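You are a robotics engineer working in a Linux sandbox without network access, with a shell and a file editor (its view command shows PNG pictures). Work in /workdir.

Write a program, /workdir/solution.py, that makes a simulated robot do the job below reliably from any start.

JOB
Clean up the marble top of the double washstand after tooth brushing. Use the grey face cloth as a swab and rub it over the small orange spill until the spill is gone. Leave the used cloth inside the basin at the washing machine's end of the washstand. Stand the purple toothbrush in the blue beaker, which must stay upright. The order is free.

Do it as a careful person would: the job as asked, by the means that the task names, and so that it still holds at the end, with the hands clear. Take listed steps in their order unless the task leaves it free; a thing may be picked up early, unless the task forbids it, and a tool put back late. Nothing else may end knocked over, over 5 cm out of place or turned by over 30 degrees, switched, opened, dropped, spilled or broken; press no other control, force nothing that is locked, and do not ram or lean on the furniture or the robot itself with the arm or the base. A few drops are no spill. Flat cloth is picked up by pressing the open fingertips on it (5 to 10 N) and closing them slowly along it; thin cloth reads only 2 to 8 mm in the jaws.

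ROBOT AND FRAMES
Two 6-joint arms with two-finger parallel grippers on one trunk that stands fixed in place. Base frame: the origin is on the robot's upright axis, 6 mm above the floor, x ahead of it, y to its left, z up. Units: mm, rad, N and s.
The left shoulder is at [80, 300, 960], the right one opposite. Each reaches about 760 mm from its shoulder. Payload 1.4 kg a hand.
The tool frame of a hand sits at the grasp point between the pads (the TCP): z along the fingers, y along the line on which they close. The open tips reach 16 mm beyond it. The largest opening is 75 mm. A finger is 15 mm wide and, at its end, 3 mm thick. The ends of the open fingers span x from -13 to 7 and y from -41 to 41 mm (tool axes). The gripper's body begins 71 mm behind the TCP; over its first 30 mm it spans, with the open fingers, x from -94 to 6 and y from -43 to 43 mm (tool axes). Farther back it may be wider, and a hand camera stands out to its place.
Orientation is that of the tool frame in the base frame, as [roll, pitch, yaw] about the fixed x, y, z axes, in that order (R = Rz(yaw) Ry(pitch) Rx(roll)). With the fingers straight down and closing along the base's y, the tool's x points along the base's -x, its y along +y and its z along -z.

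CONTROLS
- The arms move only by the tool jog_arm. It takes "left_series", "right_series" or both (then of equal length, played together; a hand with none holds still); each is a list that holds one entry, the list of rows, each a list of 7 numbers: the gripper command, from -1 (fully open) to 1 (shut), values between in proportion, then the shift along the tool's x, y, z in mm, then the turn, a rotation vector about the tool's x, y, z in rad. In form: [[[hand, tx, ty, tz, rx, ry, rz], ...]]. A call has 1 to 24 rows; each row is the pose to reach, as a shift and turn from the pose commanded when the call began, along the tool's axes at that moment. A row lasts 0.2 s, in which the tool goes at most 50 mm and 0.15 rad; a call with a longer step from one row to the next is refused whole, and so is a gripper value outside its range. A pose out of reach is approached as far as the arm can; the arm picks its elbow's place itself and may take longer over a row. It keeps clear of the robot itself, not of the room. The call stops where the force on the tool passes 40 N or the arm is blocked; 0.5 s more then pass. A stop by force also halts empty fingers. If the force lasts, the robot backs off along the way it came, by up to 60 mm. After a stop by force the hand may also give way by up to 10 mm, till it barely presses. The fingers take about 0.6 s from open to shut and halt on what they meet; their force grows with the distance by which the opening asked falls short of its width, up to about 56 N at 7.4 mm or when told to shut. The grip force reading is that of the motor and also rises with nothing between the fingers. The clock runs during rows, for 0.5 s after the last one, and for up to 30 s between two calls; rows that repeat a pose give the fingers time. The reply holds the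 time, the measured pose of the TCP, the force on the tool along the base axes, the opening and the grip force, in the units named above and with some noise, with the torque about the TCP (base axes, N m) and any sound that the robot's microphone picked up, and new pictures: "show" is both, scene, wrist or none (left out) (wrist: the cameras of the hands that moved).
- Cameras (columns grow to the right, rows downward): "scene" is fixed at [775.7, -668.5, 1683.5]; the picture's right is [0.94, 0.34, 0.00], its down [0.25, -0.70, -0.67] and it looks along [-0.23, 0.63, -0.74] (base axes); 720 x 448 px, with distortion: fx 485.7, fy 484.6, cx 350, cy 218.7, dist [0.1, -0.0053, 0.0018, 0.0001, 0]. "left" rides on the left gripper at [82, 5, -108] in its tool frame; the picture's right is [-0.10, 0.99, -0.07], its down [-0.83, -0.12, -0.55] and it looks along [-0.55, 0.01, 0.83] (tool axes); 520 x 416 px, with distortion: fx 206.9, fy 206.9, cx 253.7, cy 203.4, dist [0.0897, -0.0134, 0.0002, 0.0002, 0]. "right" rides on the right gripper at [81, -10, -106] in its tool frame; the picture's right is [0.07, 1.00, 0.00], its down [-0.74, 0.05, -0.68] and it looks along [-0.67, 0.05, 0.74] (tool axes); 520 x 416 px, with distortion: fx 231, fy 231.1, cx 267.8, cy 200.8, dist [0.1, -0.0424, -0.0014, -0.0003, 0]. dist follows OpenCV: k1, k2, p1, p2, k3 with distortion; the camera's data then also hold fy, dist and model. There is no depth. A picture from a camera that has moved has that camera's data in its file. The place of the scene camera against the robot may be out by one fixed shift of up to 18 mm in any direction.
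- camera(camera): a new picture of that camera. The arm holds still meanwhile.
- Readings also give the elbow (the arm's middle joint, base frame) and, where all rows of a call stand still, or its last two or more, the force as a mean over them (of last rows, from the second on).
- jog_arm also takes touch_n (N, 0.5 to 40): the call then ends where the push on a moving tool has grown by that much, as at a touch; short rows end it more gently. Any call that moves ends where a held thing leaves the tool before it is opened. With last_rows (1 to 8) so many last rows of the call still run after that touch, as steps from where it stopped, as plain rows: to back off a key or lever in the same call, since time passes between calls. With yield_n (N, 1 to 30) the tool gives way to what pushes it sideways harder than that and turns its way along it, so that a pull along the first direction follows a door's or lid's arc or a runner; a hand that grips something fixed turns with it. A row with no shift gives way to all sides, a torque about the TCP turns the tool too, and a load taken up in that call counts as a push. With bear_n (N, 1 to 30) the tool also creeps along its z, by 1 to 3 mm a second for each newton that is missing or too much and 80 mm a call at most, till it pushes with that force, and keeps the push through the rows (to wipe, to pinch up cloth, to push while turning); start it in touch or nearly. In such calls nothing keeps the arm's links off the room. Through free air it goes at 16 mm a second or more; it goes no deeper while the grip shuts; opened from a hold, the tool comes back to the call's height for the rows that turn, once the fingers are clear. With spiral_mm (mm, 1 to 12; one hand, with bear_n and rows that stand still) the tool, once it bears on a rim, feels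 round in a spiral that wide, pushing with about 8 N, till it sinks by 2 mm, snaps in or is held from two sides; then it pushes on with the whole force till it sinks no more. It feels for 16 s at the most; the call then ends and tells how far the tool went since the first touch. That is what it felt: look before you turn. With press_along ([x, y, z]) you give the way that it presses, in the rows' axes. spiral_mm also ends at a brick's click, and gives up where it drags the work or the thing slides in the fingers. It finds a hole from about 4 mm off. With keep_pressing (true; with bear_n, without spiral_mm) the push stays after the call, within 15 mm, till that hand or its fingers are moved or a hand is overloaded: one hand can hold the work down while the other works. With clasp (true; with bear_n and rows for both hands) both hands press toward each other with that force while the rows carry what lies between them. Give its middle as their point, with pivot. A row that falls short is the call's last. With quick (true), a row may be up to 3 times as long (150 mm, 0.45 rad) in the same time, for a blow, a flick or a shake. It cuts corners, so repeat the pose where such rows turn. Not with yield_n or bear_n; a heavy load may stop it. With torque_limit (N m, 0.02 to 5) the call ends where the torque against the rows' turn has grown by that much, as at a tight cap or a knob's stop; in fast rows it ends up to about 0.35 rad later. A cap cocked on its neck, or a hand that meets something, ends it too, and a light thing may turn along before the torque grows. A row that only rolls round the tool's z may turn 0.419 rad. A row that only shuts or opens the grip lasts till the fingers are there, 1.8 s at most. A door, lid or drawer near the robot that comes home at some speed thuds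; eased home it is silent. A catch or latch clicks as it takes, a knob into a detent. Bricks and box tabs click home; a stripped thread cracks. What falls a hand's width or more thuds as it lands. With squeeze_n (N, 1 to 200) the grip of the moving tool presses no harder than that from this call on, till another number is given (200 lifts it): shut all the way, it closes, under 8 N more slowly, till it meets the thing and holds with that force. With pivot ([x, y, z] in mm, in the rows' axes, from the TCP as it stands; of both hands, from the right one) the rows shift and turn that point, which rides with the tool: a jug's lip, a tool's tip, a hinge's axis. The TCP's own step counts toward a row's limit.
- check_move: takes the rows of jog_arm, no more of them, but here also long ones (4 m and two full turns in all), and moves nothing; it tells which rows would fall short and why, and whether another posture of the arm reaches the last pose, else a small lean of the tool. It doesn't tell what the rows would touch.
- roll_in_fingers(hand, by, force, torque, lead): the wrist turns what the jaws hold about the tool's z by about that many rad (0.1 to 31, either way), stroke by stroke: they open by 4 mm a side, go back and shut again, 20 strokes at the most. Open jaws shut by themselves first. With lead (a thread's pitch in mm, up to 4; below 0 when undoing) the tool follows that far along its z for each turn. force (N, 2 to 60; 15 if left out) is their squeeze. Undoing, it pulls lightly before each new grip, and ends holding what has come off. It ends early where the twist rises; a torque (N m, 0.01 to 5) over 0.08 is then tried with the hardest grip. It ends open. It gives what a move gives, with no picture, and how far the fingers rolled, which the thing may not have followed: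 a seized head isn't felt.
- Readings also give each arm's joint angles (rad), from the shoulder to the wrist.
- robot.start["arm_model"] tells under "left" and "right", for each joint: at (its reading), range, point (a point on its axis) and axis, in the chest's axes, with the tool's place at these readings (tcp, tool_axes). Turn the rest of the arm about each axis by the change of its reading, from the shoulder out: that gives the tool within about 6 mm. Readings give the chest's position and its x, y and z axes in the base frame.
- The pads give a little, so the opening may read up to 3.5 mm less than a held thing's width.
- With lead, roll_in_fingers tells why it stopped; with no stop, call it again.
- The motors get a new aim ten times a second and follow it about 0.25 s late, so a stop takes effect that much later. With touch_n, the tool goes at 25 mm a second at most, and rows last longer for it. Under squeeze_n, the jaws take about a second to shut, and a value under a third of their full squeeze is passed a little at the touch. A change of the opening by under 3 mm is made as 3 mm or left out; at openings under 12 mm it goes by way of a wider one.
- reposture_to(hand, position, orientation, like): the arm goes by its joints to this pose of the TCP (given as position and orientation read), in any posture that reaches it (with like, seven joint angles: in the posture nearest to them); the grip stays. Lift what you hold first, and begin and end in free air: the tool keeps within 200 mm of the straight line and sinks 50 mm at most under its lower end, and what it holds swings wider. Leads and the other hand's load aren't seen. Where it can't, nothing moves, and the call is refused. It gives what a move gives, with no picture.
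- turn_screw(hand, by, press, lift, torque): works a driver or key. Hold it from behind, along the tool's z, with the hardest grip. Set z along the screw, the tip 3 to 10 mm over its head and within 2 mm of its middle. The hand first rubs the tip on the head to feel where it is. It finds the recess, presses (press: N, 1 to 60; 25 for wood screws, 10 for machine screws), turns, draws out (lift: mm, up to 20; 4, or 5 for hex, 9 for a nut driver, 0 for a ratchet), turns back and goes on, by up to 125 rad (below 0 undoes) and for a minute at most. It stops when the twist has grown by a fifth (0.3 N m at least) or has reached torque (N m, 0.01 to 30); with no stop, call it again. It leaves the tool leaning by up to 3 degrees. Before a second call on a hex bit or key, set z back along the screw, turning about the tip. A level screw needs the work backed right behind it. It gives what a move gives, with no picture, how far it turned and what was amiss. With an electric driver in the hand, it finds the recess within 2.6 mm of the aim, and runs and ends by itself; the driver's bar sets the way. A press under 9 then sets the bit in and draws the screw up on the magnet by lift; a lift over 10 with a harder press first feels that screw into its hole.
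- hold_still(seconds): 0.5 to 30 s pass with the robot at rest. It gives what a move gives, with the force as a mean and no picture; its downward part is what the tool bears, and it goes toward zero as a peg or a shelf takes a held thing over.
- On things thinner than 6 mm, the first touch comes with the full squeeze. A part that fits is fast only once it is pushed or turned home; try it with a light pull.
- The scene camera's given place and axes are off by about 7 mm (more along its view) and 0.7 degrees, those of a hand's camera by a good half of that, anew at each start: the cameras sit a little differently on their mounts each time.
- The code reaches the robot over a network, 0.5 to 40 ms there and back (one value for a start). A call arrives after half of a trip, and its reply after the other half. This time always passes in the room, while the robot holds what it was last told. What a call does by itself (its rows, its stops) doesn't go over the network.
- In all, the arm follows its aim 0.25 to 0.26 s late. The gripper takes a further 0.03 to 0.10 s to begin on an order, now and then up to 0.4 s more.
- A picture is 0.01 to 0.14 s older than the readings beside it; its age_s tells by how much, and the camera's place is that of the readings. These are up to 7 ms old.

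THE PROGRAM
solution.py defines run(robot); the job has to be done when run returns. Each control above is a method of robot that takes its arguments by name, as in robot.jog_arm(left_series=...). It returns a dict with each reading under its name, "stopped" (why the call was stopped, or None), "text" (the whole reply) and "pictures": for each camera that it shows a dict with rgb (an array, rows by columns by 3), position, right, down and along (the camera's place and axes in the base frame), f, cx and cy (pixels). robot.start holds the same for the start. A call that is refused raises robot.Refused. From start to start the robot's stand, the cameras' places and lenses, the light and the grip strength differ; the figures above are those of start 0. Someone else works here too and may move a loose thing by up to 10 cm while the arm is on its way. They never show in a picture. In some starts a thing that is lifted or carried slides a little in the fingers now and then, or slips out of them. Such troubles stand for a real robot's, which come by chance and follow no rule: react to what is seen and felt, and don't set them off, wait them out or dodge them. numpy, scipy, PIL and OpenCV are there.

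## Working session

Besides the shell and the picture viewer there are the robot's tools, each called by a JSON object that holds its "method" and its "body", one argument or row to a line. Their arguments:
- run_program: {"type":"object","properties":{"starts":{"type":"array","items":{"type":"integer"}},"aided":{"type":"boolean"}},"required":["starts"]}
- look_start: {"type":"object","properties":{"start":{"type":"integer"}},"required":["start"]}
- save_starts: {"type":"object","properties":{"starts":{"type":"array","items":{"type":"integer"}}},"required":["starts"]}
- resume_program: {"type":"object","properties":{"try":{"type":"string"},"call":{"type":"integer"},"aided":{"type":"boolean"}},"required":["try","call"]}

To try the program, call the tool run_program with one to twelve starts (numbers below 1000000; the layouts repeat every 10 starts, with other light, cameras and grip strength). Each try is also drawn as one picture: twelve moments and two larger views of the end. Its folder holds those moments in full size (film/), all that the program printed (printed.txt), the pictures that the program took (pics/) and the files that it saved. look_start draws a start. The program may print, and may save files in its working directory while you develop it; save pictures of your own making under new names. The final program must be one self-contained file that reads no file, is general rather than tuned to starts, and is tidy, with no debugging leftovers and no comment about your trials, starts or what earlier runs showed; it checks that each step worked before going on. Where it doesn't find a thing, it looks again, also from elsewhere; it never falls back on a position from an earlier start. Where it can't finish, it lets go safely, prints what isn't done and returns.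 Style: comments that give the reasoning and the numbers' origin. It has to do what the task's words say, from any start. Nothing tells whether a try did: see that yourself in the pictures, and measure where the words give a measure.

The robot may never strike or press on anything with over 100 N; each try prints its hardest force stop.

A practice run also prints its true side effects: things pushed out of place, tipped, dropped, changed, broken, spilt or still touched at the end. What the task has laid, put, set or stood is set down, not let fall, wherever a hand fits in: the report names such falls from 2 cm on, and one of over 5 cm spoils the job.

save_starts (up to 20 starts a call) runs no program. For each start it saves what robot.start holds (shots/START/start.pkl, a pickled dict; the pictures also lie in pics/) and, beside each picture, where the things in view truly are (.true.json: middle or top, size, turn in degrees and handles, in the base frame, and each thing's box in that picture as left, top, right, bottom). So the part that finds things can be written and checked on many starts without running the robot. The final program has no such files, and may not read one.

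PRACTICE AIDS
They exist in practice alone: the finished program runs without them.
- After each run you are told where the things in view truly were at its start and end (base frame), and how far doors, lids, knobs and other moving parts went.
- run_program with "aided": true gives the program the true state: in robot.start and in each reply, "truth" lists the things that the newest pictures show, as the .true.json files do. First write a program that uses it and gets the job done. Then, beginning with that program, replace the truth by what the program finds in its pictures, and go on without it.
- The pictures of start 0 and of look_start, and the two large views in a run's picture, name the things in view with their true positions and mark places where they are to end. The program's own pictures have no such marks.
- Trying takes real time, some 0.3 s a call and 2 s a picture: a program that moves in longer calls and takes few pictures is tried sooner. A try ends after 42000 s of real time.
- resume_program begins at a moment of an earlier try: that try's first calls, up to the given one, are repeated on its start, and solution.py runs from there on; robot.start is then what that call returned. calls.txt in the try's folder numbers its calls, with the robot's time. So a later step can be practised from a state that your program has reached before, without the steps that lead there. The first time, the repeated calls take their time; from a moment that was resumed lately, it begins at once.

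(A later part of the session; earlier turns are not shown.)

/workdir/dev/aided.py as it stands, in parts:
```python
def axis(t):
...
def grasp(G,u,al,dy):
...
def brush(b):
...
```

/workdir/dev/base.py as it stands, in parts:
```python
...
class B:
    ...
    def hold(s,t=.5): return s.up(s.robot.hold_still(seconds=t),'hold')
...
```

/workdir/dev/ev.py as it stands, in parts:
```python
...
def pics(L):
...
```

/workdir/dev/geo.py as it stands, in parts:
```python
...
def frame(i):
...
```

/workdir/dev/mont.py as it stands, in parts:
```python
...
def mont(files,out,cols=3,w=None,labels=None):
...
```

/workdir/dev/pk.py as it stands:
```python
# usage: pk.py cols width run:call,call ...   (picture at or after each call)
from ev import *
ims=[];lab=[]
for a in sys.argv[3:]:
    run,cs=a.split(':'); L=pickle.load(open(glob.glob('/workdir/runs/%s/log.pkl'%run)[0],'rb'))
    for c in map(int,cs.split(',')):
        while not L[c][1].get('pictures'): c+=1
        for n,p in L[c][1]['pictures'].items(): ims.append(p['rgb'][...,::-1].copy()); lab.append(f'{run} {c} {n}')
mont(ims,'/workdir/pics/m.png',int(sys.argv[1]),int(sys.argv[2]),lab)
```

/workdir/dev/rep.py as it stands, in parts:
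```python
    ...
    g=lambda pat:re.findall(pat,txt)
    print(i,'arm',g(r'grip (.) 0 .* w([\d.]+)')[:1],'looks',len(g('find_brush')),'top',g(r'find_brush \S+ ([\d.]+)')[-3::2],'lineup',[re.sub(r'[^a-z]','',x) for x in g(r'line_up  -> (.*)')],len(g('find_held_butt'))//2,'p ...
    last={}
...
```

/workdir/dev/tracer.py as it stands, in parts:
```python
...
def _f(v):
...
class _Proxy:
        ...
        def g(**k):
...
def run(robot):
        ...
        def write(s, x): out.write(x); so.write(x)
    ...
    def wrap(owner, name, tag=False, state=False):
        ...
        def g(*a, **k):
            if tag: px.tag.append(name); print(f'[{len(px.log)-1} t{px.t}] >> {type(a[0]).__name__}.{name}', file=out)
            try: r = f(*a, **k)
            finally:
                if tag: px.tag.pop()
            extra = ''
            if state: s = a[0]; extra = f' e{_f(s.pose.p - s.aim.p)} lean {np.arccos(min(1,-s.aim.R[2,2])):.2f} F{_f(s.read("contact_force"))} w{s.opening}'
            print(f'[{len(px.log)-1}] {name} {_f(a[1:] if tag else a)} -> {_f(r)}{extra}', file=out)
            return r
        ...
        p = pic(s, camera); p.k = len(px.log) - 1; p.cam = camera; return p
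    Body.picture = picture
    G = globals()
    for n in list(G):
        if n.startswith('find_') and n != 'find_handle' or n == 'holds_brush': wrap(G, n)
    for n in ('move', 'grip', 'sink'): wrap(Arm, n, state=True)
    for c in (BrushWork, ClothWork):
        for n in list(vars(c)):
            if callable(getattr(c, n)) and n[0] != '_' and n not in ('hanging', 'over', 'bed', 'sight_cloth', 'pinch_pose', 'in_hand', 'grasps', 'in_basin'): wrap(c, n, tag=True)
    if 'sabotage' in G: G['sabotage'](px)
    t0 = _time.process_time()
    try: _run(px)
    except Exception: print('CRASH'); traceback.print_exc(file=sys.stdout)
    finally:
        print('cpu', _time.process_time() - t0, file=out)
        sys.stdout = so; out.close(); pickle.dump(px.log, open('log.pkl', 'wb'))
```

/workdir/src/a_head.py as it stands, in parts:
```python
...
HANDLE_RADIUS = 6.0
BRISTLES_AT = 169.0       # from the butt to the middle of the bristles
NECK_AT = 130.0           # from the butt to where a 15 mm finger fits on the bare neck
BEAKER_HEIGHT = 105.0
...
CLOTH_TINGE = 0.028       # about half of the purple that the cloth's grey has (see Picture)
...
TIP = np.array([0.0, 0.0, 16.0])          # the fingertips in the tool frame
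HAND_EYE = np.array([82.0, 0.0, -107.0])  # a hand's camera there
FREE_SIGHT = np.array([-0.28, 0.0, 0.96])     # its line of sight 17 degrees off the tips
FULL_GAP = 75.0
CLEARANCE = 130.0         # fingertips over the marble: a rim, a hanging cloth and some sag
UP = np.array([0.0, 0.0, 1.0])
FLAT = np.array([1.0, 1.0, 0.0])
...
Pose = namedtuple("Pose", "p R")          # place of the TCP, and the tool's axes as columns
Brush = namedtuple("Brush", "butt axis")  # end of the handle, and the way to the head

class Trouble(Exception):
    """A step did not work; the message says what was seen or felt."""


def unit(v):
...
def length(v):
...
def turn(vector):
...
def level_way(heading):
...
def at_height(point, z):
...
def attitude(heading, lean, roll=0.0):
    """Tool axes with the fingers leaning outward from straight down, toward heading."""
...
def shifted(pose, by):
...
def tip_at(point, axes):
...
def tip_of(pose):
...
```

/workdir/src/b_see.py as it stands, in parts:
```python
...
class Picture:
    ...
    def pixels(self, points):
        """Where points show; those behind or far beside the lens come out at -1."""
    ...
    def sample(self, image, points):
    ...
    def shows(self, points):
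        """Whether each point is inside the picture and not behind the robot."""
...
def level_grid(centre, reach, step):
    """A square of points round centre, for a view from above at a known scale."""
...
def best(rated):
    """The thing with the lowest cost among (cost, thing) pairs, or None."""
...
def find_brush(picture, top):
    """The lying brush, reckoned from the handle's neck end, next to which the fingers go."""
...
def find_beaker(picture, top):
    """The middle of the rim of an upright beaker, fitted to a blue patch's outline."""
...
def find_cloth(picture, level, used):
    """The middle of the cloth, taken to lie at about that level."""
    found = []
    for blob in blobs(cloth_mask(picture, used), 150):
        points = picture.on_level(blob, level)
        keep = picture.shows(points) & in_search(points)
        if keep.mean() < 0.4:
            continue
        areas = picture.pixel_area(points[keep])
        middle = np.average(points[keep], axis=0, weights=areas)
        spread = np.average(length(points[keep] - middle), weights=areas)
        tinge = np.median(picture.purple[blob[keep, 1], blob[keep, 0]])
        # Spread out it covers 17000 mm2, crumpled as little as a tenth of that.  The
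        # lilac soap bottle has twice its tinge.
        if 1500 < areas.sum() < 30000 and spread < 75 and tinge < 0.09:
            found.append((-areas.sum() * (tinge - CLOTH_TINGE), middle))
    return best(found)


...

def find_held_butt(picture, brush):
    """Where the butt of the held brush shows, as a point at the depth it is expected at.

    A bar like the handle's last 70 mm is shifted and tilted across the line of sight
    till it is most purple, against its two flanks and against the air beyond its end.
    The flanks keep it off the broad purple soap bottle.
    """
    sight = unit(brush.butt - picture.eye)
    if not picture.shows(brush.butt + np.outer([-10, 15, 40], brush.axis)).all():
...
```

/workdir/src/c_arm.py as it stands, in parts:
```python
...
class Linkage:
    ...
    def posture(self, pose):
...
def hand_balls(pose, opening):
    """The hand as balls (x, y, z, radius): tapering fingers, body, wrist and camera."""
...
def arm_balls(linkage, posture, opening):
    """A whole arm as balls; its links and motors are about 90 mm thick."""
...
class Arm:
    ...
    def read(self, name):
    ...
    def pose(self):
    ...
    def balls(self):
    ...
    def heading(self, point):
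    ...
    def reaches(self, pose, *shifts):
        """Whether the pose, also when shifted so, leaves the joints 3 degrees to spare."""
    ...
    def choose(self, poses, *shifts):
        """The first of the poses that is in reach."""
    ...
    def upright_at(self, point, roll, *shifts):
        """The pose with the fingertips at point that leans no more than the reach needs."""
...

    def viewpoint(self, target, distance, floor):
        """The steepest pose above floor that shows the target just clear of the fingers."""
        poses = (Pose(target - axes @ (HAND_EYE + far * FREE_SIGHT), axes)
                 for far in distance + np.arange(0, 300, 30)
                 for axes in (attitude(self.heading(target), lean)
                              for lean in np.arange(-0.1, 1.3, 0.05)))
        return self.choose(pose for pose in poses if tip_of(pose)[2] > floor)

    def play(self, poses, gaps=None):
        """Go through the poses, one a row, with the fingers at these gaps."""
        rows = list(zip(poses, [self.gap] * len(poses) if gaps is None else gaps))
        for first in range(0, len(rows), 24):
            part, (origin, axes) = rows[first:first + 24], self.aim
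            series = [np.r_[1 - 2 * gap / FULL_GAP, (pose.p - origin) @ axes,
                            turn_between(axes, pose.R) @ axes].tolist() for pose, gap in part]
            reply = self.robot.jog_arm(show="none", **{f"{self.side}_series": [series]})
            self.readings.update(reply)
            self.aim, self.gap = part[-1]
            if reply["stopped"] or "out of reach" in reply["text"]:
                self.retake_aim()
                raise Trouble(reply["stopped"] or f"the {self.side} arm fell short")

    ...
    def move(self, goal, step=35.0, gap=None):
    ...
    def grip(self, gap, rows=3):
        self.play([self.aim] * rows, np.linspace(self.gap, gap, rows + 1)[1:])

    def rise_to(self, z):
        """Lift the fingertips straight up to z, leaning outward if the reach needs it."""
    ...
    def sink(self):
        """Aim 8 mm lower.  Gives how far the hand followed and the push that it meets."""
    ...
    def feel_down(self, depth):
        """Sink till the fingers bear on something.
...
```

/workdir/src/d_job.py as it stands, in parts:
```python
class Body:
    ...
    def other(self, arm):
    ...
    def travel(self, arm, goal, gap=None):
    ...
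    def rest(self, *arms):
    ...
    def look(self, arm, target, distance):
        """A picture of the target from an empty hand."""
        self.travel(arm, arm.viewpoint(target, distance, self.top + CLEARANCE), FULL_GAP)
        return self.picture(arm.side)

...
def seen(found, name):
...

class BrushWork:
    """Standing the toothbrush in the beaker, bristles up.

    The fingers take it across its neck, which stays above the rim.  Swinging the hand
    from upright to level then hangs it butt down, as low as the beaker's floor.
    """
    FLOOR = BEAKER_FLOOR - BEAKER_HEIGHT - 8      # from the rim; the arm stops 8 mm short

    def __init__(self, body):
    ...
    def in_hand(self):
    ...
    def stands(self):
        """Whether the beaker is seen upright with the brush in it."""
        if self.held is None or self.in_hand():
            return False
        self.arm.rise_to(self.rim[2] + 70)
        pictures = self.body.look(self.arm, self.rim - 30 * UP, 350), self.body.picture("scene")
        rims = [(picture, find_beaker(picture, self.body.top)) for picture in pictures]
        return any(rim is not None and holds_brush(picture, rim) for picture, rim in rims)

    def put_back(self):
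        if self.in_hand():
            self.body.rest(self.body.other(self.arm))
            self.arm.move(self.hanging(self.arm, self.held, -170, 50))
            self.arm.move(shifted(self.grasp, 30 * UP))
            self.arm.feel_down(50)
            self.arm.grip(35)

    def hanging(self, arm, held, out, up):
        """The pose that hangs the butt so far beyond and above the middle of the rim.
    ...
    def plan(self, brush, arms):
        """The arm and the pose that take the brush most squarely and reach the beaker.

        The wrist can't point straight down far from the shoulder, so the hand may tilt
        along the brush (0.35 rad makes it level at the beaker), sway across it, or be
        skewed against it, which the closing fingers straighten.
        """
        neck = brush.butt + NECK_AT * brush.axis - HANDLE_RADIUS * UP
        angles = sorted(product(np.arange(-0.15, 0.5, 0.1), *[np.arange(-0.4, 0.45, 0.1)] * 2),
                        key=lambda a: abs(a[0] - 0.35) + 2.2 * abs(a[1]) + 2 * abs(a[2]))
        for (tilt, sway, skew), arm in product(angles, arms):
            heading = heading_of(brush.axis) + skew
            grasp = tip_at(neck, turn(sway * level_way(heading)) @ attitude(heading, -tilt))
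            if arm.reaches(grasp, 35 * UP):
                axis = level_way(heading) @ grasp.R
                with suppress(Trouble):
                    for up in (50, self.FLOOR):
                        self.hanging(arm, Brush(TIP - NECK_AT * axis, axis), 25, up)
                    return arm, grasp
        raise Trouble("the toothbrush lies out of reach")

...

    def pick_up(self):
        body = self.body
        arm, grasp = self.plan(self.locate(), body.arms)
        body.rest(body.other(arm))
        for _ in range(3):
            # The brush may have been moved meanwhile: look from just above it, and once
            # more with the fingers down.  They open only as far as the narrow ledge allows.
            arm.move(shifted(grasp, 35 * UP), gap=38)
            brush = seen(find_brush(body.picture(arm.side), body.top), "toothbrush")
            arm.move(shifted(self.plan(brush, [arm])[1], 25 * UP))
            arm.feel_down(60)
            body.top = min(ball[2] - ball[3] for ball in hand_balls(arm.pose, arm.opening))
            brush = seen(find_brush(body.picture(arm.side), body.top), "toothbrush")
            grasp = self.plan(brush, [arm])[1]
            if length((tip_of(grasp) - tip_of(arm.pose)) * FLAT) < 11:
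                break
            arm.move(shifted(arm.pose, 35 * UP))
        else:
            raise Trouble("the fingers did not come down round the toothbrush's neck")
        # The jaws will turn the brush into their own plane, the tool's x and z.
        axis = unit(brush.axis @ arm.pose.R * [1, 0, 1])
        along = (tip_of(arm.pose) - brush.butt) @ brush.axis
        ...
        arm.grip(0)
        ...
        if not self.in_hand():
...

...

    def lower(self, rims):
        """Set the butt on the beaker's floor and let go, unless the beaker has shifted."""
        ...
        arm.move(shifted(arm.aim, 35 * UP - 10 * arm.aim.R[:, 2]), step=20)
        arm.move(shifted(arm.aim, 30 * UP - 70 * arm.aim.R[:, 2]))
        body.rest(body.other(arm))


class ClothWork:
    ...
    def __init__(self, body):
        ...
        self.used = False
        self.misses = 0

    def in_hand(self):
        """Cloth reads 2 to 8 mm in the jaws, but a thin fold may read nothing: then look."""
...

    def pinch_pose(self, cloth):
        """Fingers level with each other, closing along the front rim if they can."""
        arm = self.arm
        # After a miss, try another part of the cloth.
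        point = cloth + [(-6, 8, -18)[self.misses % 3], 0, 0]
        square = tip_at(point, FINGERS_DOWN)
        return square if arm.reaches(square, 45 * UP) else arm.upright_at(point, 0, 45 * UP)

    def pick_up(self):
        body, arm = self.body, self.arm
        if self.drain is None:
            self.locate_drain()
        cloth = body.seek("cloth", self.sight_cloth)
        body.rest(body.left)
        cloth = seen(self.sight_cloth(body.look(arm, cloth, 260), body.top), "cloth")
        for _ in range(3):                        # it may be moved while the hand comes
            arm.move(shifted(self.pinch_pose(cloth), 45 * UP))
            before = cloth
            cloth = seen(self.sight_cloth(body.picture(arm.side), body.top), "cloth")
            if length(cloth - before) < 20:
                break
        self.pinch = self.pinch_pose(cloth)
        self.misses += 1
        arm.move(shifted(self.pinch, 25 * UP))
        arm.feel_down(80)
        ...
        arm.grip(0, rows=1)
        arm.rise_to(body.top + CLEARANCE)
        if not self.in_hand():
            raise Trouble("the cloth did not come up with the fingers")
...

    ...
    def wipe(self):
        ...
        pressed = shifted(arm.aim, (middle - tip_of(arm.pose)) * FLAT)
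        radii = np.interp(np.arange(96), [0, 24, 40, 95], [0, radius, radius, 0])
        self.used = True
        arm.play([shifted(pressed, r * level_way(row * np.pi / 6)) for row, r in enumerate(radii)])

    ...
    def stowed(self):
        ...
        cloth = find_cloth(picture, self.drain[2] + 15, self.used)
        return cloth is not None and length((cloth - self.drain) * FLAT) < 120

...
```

View /workdir/pics/m.png

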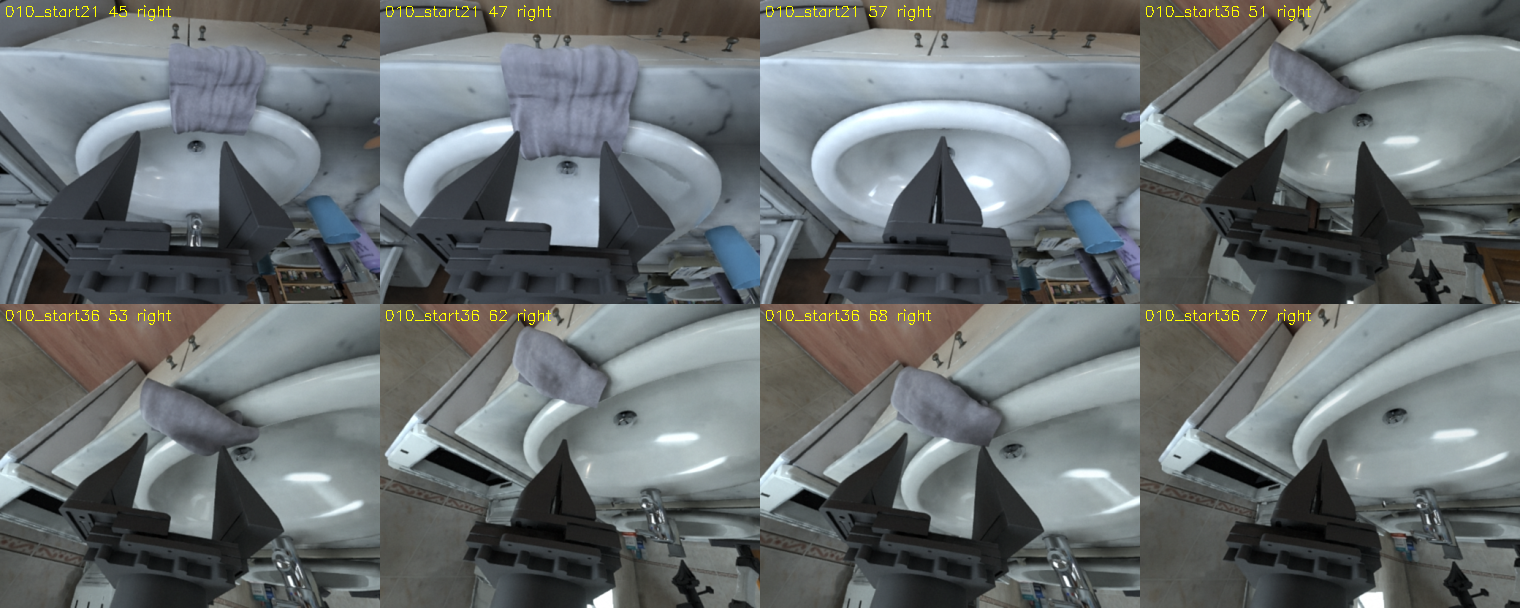

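```bash
cd /workdir/dev && cat > pin.py <<'EOF'
from ev import *
for pat in sys.argv[1:]:
  for d in sorted(glob.glob('/workdir/runs/%s_start*'%pat),key=lambda d:int(d.split('start')[1])):
    i=int(d.split('start')[1]); L=pickle.load(open(d+'/log.pkl','rb')); o,R=frame(i); s=''; prev=None; n=0
    for k,(t,r) in enumerate(L):
        if 'right_position' not in r: continue
        P=Pose(np.array(r['right_position']),Rot.from_euler('xyz',r['right_orientation']).as_matrix()); q=(tip_of(P)-o)@R; w=r['right_gripper_width']
        F=r.get('right_mean force',r['right_contact_force'])
        if abs(q[1])<150 and q[0]<-120 and q[2]<35 and k>3 and (F[2]>4 or w<70):
            if prev is not None and prev<9 and w<9: continue
            s+=' (%d,%d)F%.0f'%(q[0],q[2],F[2])+('w%.1f'%w if w<70 else ''); prev=w; n+=1
        elif prev is not None and prev<9: s+=' UP%.1f'%w; prev=None
    print(i,s[:300])
EOF
python3 pin.py 007 009 010; grep -B9 -A3 "force on the tool" ../runs/010_start27/out.txt | cut -c1-110; grep -B5 -A2 "left the tool" ../runs/010_start2[37]/out.txt -h | cut -c1-110
```

```text
1  (-221,0)F9 (-221,0)F12 (-221,0)F15 (-224,0)F13w2.4 UP2.4
2  (-221,1)F5 (-221,0)F10 (-221,0)F13 (-224,0)F11w8.2 UP7.6
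3  (-221,1)F7 (-220,1)F10 (-222,0)F8w7.0 UP7.0
5  (-223,0)F5 (-222,0)F10 (-222,0)F11 (-225,-1)F9w2.1 UP2.1
6  (-215,7)F4 (-216,4)F8 (-216,4)F9 (-219,3)F5w6.4 UP4.0
7  (-219,1)F6 (-219,1)F10 (-221,1)F8w2.2 UP2.2
8  (-221,0)F6 (-221,0)F10 (-220,0)F12 (-223,0)F10w2.2 UP2.2
9  (-226,2)F6 (-226,2)F10 (-226,1)F13 (-227,4)F11w7.0 UP4.2
20  (-222,5)F6 (-224,1)F7 (-224,1)F5w2.2 UP2.2
24  (-217,3)F4 (-220,0)F7 (-223,-1)F12 (-228,-2)F10w2.3 UP2.3
21  (-206,13)F7 (-215,7)F5 (-220,3)F3w0.0 UP0.0
22  (-221,2)F5 (-224,0)F9 (-225,0)F8w2.3 UP2.3
23  (-222,1)F7 (-222,1)F12 (-223,0)F10w2.1 UP2.1
25  (-222,1)F4 (-222,0)F7 (-222,0)F11 (-225,0)F9w2.0 UP2.0
26  (-206,23)F4 (-206,22)F6 (-206,21)F10 (-210,12)F4w2.2 UP2.2
27  (-219,1)F5 (-219,1)F9 (-220,1)F8w2.2 UP2.2
28  (-221,4)F4 (-226,0)F6 (-226,0)F9 (-226,0)F8w2.2 UP2.2
29  (-212,1)F7 (-212,0)F10 (-214,1)F8w2.2 UP2.2
33  (-220,1)F7 (-220,1)F11 (-223,0)F10w2.5 UP2.2
36  (-209,22)F6 (-209,22)F9 (-209,13)F3w0.0 UP0.0 (-219,20)F7 (-219,19)F7 (-218,9)F2w0.0 UP0.0
[89] sink r -> 7.7 2.4 e(7,-5,10) lean 0.78 F(1,0,2) w2.2
[90] sink r -> 8.7 2.3 e(6,-5,10) lean 0.78 F(1,-1,2) w2.2
[91] sink r -> 7.1 2.3 e(7,-5,11) lean 0.78 F(0,0,1) w2.2
[92] sink r -> 3.1 2.6 e(8,-3,15) lean 0.78 F(-1,-1,2) w2.2
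[93] sink r -> 1.8 3.7 e(11,0,22) lean 0.78 F(0,0,2) w2.2
[94] sink r -> 0.7 4.5 e(13,1,29) lean 0.78 F(0,0,4) w2.2
[95] sink r -> 0.4 6.1 e(15,3,37) lean 0.78 F(-2,-2,6) w2.2
[96] sink r -> 0.6 7.3 e(17,4,44) lean 0.78 F(-5,-3,7) w2.2
[97] sink r -> 0.8 8.5 e(19,5,51) lean 0.78 F(-5,-4,8) w2.2
Trouble: stopped in row 13 (right hand): the force on the tool passed its limit at 40 N (the readings are from
[100 t126.5] >> ClothWork.wiped
[101] move r P(555,104,998) -> -- e(0,0,-15) lean 0.93 F(0,-1,-3) w2.2
[102] move r P(625,-195,1003) -> -- e(1,1,3) lean 0.51 F(-13,-4,-6) w2.2
[31] pick_up  -> --
[31 t33.4] >> BrushWork.line_up
[32] move l P(460,43,1164) -> -- e(-1,2,0) lean 0.85 F(-7,6,-9) w75.0
[34] find_beaker pic33l 874.3 -> (724,-114,1012)
[34] find_beaker pic34s 874.3 -> (715,-119,1017)
Trouble: stopped in row 5 (right hand): the held thing left the tool; the commanded pose is now the measured o
[36 t38.7] >> BrushWork.stands
[37] move r P(438,-104,1065) -> -- e(-1,0,2) lean 0.26 F(-7,-3,-6) w0.0
--
[15] sink l -> 0.2 7.8 e(0,0,15) lean 0.05 F(9,-3,8) w38.0
[16] find_brush pic16l 857.8 -> B(509,364,864)(13,-99,0)
[16 t16.9] >> BrushWork.plan
[16] plan B(509,364,864)(13,-99,0) l -> l P(525,231,873)
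[17] grip l 0 -> -- e(-8,0,14) lean 0.05 F(-3,0,4) w5.0
Trouble: stopped in row 3 (left hand): the held thing left the tool; the commanded pose is now the measured on
[19 t20.8] >> BrushWork.stands
[20] move l P(519,233,1054) -> -- e(2,0,-10) lean 0.46 F(2,0,-1) w0.0
```

```bash
cd /workdir/dev && for s in 23 33; do grep -B1 "find_held_butt" ../runs/010_start$s/out.txt | tail -4 | cut -c1-100; done; grep -A22 "BrushWork.line_up" ../runs/010_start26/out.txt | tail -18| cut -c1-90; python3 - <<'EOF'
import pickle
L=pickle.load(open('/workdir/runs/010_start27/log.pkl','rb'))
for k in (98,99,100): r=L[k][1]; print(r['right_position'],r['right_contact_force'],r['right_joint angles'])
EOF
a=$(grep "find_held_butt pic[0-9]*s" ../runs/010_start23/out.txt | tail -1 | grep -oP '^\[\K\d+'); b=$(grep "find_held_butt pic[0-9]*l" ../runs/010_start33/out.txt | tail -1 | grep -oP '^\[\K\d+');  c=$(grep "find_held_butt pic[0-9]*l" ../runs/010_start26/out.txt | tail -1 | grep -oP '^\[\K\d+'); python3 pk.py 3 500 010_start23:$a 010_start33:$b 010_start26:$c
```

```text
[64] find_beaker pic64s 875.1 -> --
[64] find_held_butt pic64s B(711,-114,994)(-22,-7,97) -> --
[65] find_beaker pic65l 875.1 -> (725,-115,1012)
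[65] find_held_butt pic65l B(711,-114,994)(-22,-7,97) -> (723,-118,1023)
[41] find_beaker pic41s 875.0 -> (695,-127,999)
[41] find_held_butt pic41s B(663,-163,980)(-23,-6,97) -> (695,-129,1019)
[42] find_beaker pic42l 875.0 -> (730,-110,1015)
[42] find_held_butt pic42l B(663,-163,980)(-23,-6,97) -> --
[24] move r P(656,-200,1159) -> -- e(-1,-1,-1) lean 1.44 F(-7,-1,-2) w8.4
[25] find_beaker pic25s 875.8 -> (704,-194,1013)
[25] find_held_butt pic25s B(699,-192,1030)(-24,-5,97) -> (730,-143,1063)
[26] find_beaker pic26l 875.8 -> (698,-190,962)
[26] find_held_butt pic26l B(699,-192,1030)(-24,-5,97) -> (735,-160,1058)
[27] move r P(626,-226,1091) -> -- e(0,1,-9) lean 1.44 F(6,1,1) w8.4
[28] find_beaker pic28s 875.8 -> --
[28] find_held_butt pic28s B(668,-218,953)(-22,-4,97) -> (728,-187,969)
[29] find_beaker pic29l 875.8 -> (698,-190,962)
[29] find_held_butt pic29l B(668,-218,953)(-22,-4,97) -> (712,-192,984)
[30] move r P(609,-222,1084) -> -- e(2,-1,-9) lean 1.44 F(9,1,2) w8.4
[31] find_beaker pic31s 875.8 -> (704,-189,1003)
[31] find_held_butt pic31s B(653,-217,946)(-23,-4,97) -> (716,-189,958)
[32] find_beaker pic32l 875.8 -> (699,-191,961)
[32] find_held_butt pic32l B(653,-217,946)(-23,-4,97) -> (698,-194,978)
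[33] move r P(594,-202,1096) -> -- e(4,-1,-3) lean 1.44 F(3,0,-1) w8.4
[34] find_beaker pic34s 875.8 -> (703,-195,1014)
[34] find_held_butt pic34s B(642,-194,964)(-24,-5,97) -> (696,-158,983)
[576.1, 109.0, 854.5] [-13.7, -9.5, 8.4] [0.738, 0.984, 0.0, 1.232, 0.031, 1.58, -1.499]
[555.5, 102.9, 857.3] [2.5, 2.9, -0.4] [0.747, 0.89, 0.0, 1.422, -0.098, 1.553, -1.499]
[555.0, 103.7, 857.1] [-0.8, -0.6, 0.0] [0.747, 0.892, 0.0, 1.422, -0.098, 1.552, -1.499]
```

View /workdir/pics/m.png

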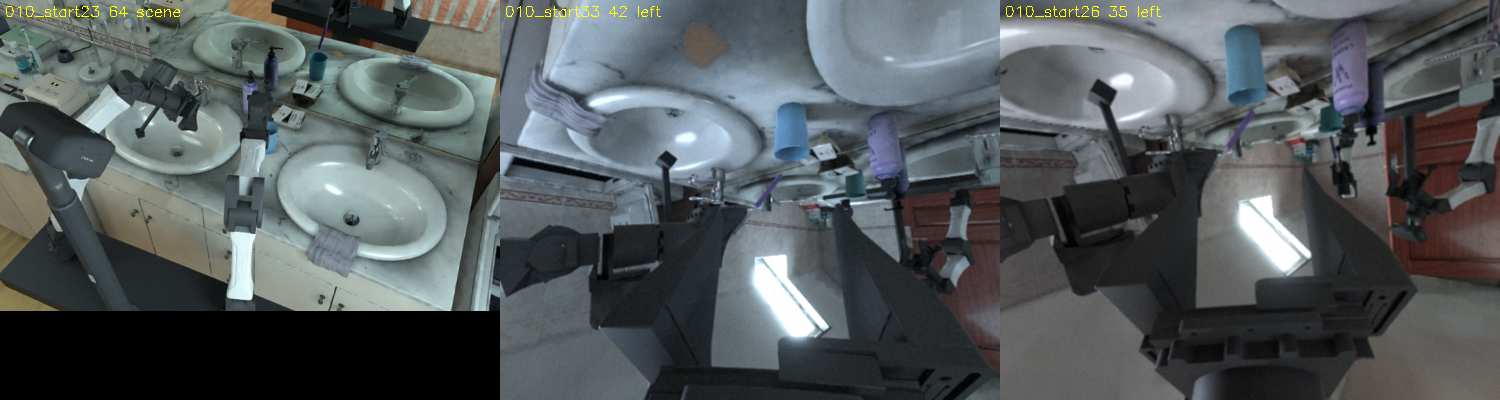

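```bash
cd /workdir/dev && cat > neck.py <<'EOF'
from ev import *
import re
ims=[];lab=[]
for pat in sys.argv[1:]:
  for d in sorted(glob.glob('/workdir/runs/%s_start*'%pat),key=lambda d:int(d.split('start')[1])):
    i=int(d.split('start')[1]); L=pickle.load(open(d+'/log.pkl','rb')); o,R=frame(i); txt=open(d+'/out.txt').read()
    dev=[np.array(eval(b))-eval(a) for a,b in re.findall(r'find_held_butt \S+ B(\(.*?\))\S+ -> (\(.*\))',txt)]
    for k,t,n,p,st,T in pics(L):
        if n=='scene' or not 30<st[n+'_gripper_width']<45 or L[k+1][1].get(n+'_gripper_width',99)>15: continue
        r=L[k+1][1]; P=Pose(np.array(st[n+'_position']),Rot.from_euler('xyz',st[n+'_orientation']).as_matrix()); Q=Pose(np.array(r[n+'_position']),Rot.from_euler('xyz',r[n+'_orientation']).as_matrix())
        top=min(b[2]-b[3] for b in hand_balls(P,38)); b=find_brush(p,top)
        print(i,n[0],'along %.0f->%.0f'%((tip_of(P)-b.butt)@b.axis,(tip_of(Q)-b.butt)@b.axis),'dz %.1f'%(tip_of(Q)[2]-top),'tilt %.2f sway %.2f'%(-b.axis@Q.R[:,2],Q.R[2,1]),'w',r[n+'_gripper_width'],'grip',r[n+'_grip_force'],'Fz',st[n+'_mean force'][2],'dev',[int(length(x)) for x in dev[:4]])
        if i in(26,28,33,21): u,v=p.pixels(tip_of(P)).astype(int); ims.append(np.clip(p.rgb[v-70:v+130,u-80:u+80,::-1]*1.6,0,255).astype(np.uint8)); lab.append(str(i))
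if ims: mont(ims,'/workdir/pics/m.png',4,280,lab)
EOF
python3 neck.py 007 009 010
```

```text
1 l along 127->129 dz -0.0 tilt 0.35 sway 0.04 w 7.9 grip 58.2 Fz 5.67 dev []
2 l along 123->124 dz 0.0 tilt 0.05 sway 0.02 w 5.0 grip 55.3 Fz 5.55 dev []
3 r along 119->118 dz 0.8 tilt 0.37 sway 0.01 w 5.3 grip 52.9 Fz 5.37 dev []
5 l along 123->124 dz 0.2 tilt 0.15 sway 0.04 w 5.0 grip 57.4 Fz 7.87 dev []
6 r along 130->130 dz 0.8 tilt 0.36 sway -0.01 w 7.6 grip 54.8 Fz 6.7 dev []
7 l along 130->132 dz -0.0 tilt 0.05 sway 0.03 w 5.0 grip 52.7 Fz 6.36 dev []
8 l along 135->134 dz 0.5 tilt 0.35 sway -0.01 w 7.8 grip 59.3 Fz 4.7 dev []
9 l along 125->124 dz 0.2 tilt 0.26 sway 0.01 w 5.1 grip 57.6 Fz 7.33 dev []
20 l along 135->135 dz 0.7 tilt 0.34 sway 0.02 w 7.8 grip 56.1 Fz 4.6 dev [15, 36, 13, 39]
24 l along 132->132 dz 0.9 tilt 0.35 sway 0.01 w 8.0 grip 50.7 Fz 7.64 dev [16, 42, 17, 41]
21 l along 133->133 dz 0.1 tilt 0.25 sway 0.03 w 7.9 grip 58.2 Fz 6.17 dev []
22 r along 127->127 dz 0.4 tilt 0.36 sway -0.01 w 8.0 grip 55.5 Fz 5.44 dev [15, 29, 19, 35]
23 r along 129->128 dz 0.3 tilt 0.37 sway -0.01 w 7.8 grip 53.3 Fz 6.95 dev [37, 31]
23 r along 133->133 dz 0.3 tilt 0.36 sway -0.00 w 8.0 grip 53.1 Fz 6.09 dev [37, 31]
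25 l along 133->133 dz 0.7 tilt 0.35 sway 0.05 w 8.2 grip 57.9 Fz 5.93 dev [11, 13, 6, 16]
26 r along 131->131 dz 0.6 tilt 0.37 sway -0.01 w 8.4 grip 55.0 Fz 9.09 dev [66, 55, 69, 59]
27 l along 133->133 dz -0.4 tilt 0.06 sway -0.02 w 5.0 grip 53.5 Fz 7.83 dev [21, 33, 19, 37]
27 l along 131->131 dz -0.4 tilt -0.14 sway -0.01 w 5.0 grip 53.0 Fz 7.72 dev [21, 33, 19, 37]
28 l along 133->132 dz 0.1 tilt 0.15 sway -0.00 w 5.1 grip 59.1 Fz 7.39 dev [15, 26, 15, 26]
29 l along 133->132 dz 0.8 tilt 0.35 sway 0.01 w 7.8 grip 57.7 Fz 7.38 dev [13, 17, 12, 18]
33 r along 131->130 dz 0.9 tilt 0.37 sway -0.02 w 8.2 grip 53.0 Fz 5.87 dev [57, 63, 60]
36 r along 131->130 dz 0.5 tilt 0.37 sway -0.01 w 8.0 grip 54.8 Fz 8.87 dev [28, 22, 25, 23]
```

View /workdir/pics/m.png

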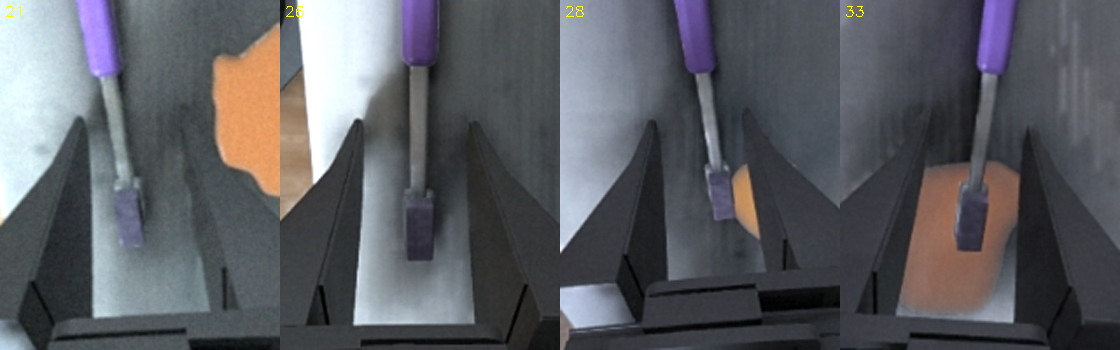

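```bash
cd /workdir && python3 - <<'EOF'
def rep(s,a,b):
    assert s.count(a)==1,(s.count(a),a); return s.replace(a,b)
def between(s,a,b,new):
    i=s.index(a); j=s.index(b,i) if b else len(s); return s[:i]+new+s[j:]
s=open('src/a_head.py').read()
s=rep(s,"NECK_AT = 130.0           # from the butt to where a 15 mm finger fits on the bare neck","NECK_AT = 122.0           # from the butt to where a finger clears both handle and head")
open('src/a_head.py','w').write(s)

s=open('src/b_see.py').read()
s=between(s,'def find_held_butt(',None,'''def match_handle(picture, brush):
    """How well a held brush shows near where it is expected, and where its butt shows.

    A bar like the handle's last 70 mm is shifted across the line of sight, by as much as
    cameras and arm may be off, till it is most purple against its two flanks and against
    the air beyond its end.  The flanks keep it off the broad lilac soap bottle.
    """
    sight, step = unit(brush.butt - picture.eye), 1.5
    across = np.cross(sight, brush.axis)
    shown, across = max(70 * length(across), 15), unit(across)
    offsets = level_grid(np.zeros(3), 132, step)
    grid = brush.butt + offsets[..., :2] @ np.array([np.cross(across, sight), across])
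    purple = picture.sample(np.clip(picture.purple * (picture.orange < 0.05), 0, 0.5), grid)
    x, y, _ = np.moveaxis(level_grid(np.zeros(3), 72, step), 2, 0)
    bar, left, right, end, beyond = (
        cv2.filter2D(purple, -1, part / part.sum())
        for part in ((x > x0) & (x < x1) & (abs(y - y0) < 4) for x0, x1, y0 in (
            (0, shown, 0), (0, shown, 14), (0, shown, -14), (0, 15, 0), (-15, 0, 0))))
    score = np.minimum(bar - np.maximum(left, right), 2 * (end - beyond)) + end - beyond
    score[length(offsets) > 60] = 0
    peak = np.unravel_index(np.argmax(score), score.shape)
    return score[peak], grid[peak]
''')
s=rep(s,'''    """The middle of the cloth, taken to lie at about that level."""''','''    """The middle of the cloth, taken to lie at about that level, and its covariance."""''')
s=rep(s,"found.append((-areas.sum() * (tinge - CLOTH_TINGE), middle))","""shape = np.cov(points[keep].T, aweights=areas)
            found.append((-areas.sum() * (tinge - CLOTH_TINGE), Cloth(middle, shape)))""")
open('src/b_see.py','w').write(s)
s=open('src/a_head.py').read()
s=rep(s,'''

class Trouble''','''Cloth = namedtuple("Cloth", "middle shape")   # mean and covariance of the area it covers


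class Trouble''')
open('src/a_head.py','w').write(s)

s=open('src/c_arm.py').read()
s=between(s,"    def viewpoint(","    def play(",'''    def viewpoint(self, target, distance, floor, other):
        """The steepest pose that shows the target just beside the fingers, with these above
        floor and the arm a hand's width from the other one."""
        others = other.balls()

        def free(pose):
            if tip_of(pose)[2] < floor or not self.reaches(pose):
                return False
            own = arm_balls(self.linkage, self.linkage.posture(pose), FULL_GAP)[:, None]
            return np.min(length(own[..., :3] - others[:, :3]) - own[..., 3] - others[:, 3]) > 60

        poses = (Pose(target - axes @ (HAND_EYE + far * FREE_SIGHT), axes)
                 for far in distance + np.arange(0, 300, 30)
                 for axes in (attitude(self.heading(target), lean)
                              for lean in np.arange(-0.1, 1.3, 0.05)))
        return self.choose(filter(free, poses))

''')
s=s.rstrip()+'''

    def press(self, force):
        """Sink on from a touch till the push reads so much; about 2 N of it is friction."""
        for _ in range(4):
            if self.read("mean force")[2] < force:
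                self.sink()
'''
s=rep(s,"self.play([self.aim] * rows, np.linspace(self.gap, gap, rows + 1)[1:])","self.play([self.aim] * (rows + 1), [*np.linspace(self.gap, gap, rows + 1)[1:], gap])")
open('src/c_arm.py','w').write(s)

s=open('src/d_job.py').read()
s=rep(s,"        self.travel(arm, arm.viewpoint(target, distance, self.top + CLEARANCE), FULL_GAP)\n","        goal = arm.viewpoint(target, distance, self.top + CLEARANCE, self.other(arm))\n        self.travel(arm, goal, FULL_GAP)\n")
s=rep(s,"        self.arm.rise_to(self.rim[2] + 70)\n","        self.body.rest(self.body.other(self.arm))\n        self.arm.rise_to(self.rim[2] + 70)\n")
s=rep(s,"arm.aim.R[:, 2]))\n        body.rest(body.other(arm))\n","arm.aim.R[:, 2]))\n")
s=rep(s,"(0.35 rad makes it level at the beaker)","(0.25 rad makes it level at the beaker)")
s=rep(s,"abs(a[0] - 0.35)","abs(a[0] - 0.22)")
s=between(s,"            if length((tip_of(grasp) - tip_of(arm.pose)) * FLAT) < 11:","    def lower(",'''            miss = (tip_of(arm.pose) - tip_of(grasp)) * FLAT
            if length(miss) < 12 and abs(miss @ brush.axis) < 7:
                arm.grip(0)
                # The neck reads 5 mm.  More is a corner of head or handle, a loose hold.
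                if 3 < arm.opening < 6.8:
                    break
                arm.grip(38)
            arm.move(shifted(arm.pose, 35 * UP))
            bias = bias - miss / 2 if length(miss) < 20 else bias
        else:
            raise Trouble("the fingers did not close on the toothbrush's neck")
        # The jaws have turned the brush into their own plane, the tool's x and z.
        self.arm, self.grasp = arm, grasp
        self.held = hold(unit(brush.axis @ arm.pose.R * [1, 0, 1]))
        arm.move(shifted(grasp, 35 * UP), step=15)
        if not self.in_hand():
            raise Trouble("the toothbrush did not come up with the fingers")

    def carried(self, held):
        place, axes = self.arm.pose
        return Brush(place + axes @ held.butt, axes @ held.axis)

    def line_up(self):
        """Bring the butt over the rim's middle.  Returns the rim as each camera saw it."""
        body, arm, helper = self.body, self.arm, self.body.other(self.arm)
        body.rest(helper)
        arm.move(self.hanging(arm, self.held, -170, 50), step=25)
        pictures = body.look(helper, self.rim, 480), body.picture("scene")
        rims = [rim for rim in (find_beaker(picture, body.top) for picture in pictures)
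                if rim is not None]
        self.rim = at_height(np.mean(seen(rims or None, "beaker"), axis=0),
                             body.top + BEAKER_HEIGHT)
        for up in (50, 25, 25, 25, 25):
            arm.move(self.hanging(arm, self.held, 0, up), step=20)
            offset, rims = self.gauge(("scene", helper.side))
            self.rim = self.carried(self.held).butt - offset
            if up < 50 and length(offset * FLAT) < 8:     # of the 30 mm that the mouth allows
                return rims
        raise Trouble("the toothbrush does not come over the beaker")

    def gauge(self, cameras):
        """The butt's offset from the rim's middle; also learns if it has swung in the jaws.

        A camera's place is too unsure to aim by, but its error cancels between a butt and
        a rim in one picture.  That holds across its line of sight, so two cameras give
        the whole offset.
        """
        pictures = [self.body.picture(camera) for camera in cameras]
        fits = []
        for swing in np.arange(-0.9, 0.91, 0.075):
            held = hold(turn([0, swing, 0]) @ self.held.axis)
            matches = [match_handle(picture, self.carried(held)) for picture in pictures]
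            fits.append((0.1 * abs(swing) - sum(score for score, _ in matches), (held, matches)))
        held, matches = best(fits)
        rims, weights, offsets = {}, [], []
        for camera, picture, (score, butt) in zip(cameras, pictures, matches):
            rim = find_beaker(picture, self.body.top)
            if rim is not None and score > 0.15 and picture.shows(butt - 10 * UP):
                sight = unit(butt - picture.eye)
                # Errors are about 4 mm across the sight and 25 mm along it.
                weights.append(np.eye(3) - (1 - 4 / 25) * np.outer(sight, sight))
                offsets.append(weights[-1] @ (butt - rim))
                rims[camera] = rim
        seen(rims or None, "toothbrush over the beaker")
        self.held = held
        return np.linalg.lstsq(np.vstack(weights), np.hstack(offsets), rcond=None)[0], rims

''')
s=rep(s,'''        for _ in range(3):
            # The brush may have been moved''','''        bias = np.zeros(3)                        # makes up for where the fingers skid to
        for _ in range(4):
            # The brush may have been moved''')
s=rep(s,"[arm])[1], 25 * UP))","[arm])[1], 25 * UP + bias))")
s=rep(s,'''                axis = level_way(heading) @ grasp.R
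''','')
s=rep(s,"Brush(TIP - NECK_AT * axis, axis), 25, up)","hold(level_way(heading) @ grasp.R), 25, up)")
s=rep(s,'''class BrushWork:''','''def hold(axis):
    """The brush in the tool's frame, with its neck just inside the fingertips."""
    return Brush(TIP - [0, 0, HANDLE_RADIUS] - NECK_AT * axis, axis)


class BrushWork:''')
s=between(s,"    def pinch_pose(","    def pick_up(self):\n        body, arm = self.body, self.arm",'''    def pinch_pose(self, cloth):
        """Where to pinch: a little to the robot's side of the cloth's middle.

        Draped over the basin's rim, the cloth has its middle on the rim's slope, where
        the fingers would skid; half its spread nearer, it lies on the flat ledge.  The
        fingers close along that ledge, unless the cloth is too far for that.
        """
        point = cloth.middle - 0.6 * cloth.shape[0] / np.sqrt(cloth.shape[0, 0])
        with suppress(Trouble):
            return self.arm.choose((tip_at(point, attitude(0, lean))
                                    for lean in np.arange(0, 0.35, 0.03)), 45 * UP)
        return self.arm.upright_at(point, 0, 45 * UP)

    def gather(self):
        """Close the fingers in stages, renewing the push that a flattening fold takes away."""
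        for gap in (50, 25, 0):
            self.arm.press(9)
            with suppress(Trouble):               # a fold that gives way reads as a loss
                self.arm.grip(gap)
        self.arm.grip(0, rows=1)

''')
s=rep(s,"if length(cloth - before) < 20:","if length(cloth.middle - before.middle) < 20:")
s=between(s,"        self.misses += 1\n","        arm.rise_to(body.top + CLEARANCE)\n        if not self.in_hand",'''        arm.move(shifted(self.pinch, 20 * UP))
        arm.feel_down(80)
        self.gather()
        if arm.opening < 1:                       # once more, while it is still pinned down
            arm.grip(FULL_GAP)
            self.gather()
''')
s=s.replace("        self.misses = 0\n","")
s=rep(s,'''        for _ in range(3):
            if arm.read("mean force")[2] < 8:
                arm.sink()
''',"        arm.press(7)\n")
s=rep(s,"length((cloth - self.drain) * FLAT)","length((cloth.middle - self.drain) * FLAT)")
s=rep(s,"np.interp(np.arange(96), [0, 24, 40, 95]","np.interp(np.arange(120), [0, 32, 48, 119]").replace("row * np.pi / 6","row * np.pi / 8")
open('src/d_job.py','w').write(s)
s=open('dev/tracer.py').read()
s=rep(s,"'hanging', ","'hanging', 'carried', ")
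s=rep(s,"            extra = ''\n","            extra = ' held' + _f(a[0].held) if name == 'gauge' else ''\n")
open('dev/tracer.py','w').write(s)
s=open('dev/rep.py').read()
s=rep(s,"len(g('find_held_butt'))//2","g(r'gauge .* held.*,(-?\\d+)\\)')")
open('dev/rep.py','w').write(s)
EOF
dev/build.sh tracer
```

```text
1143 lines
```

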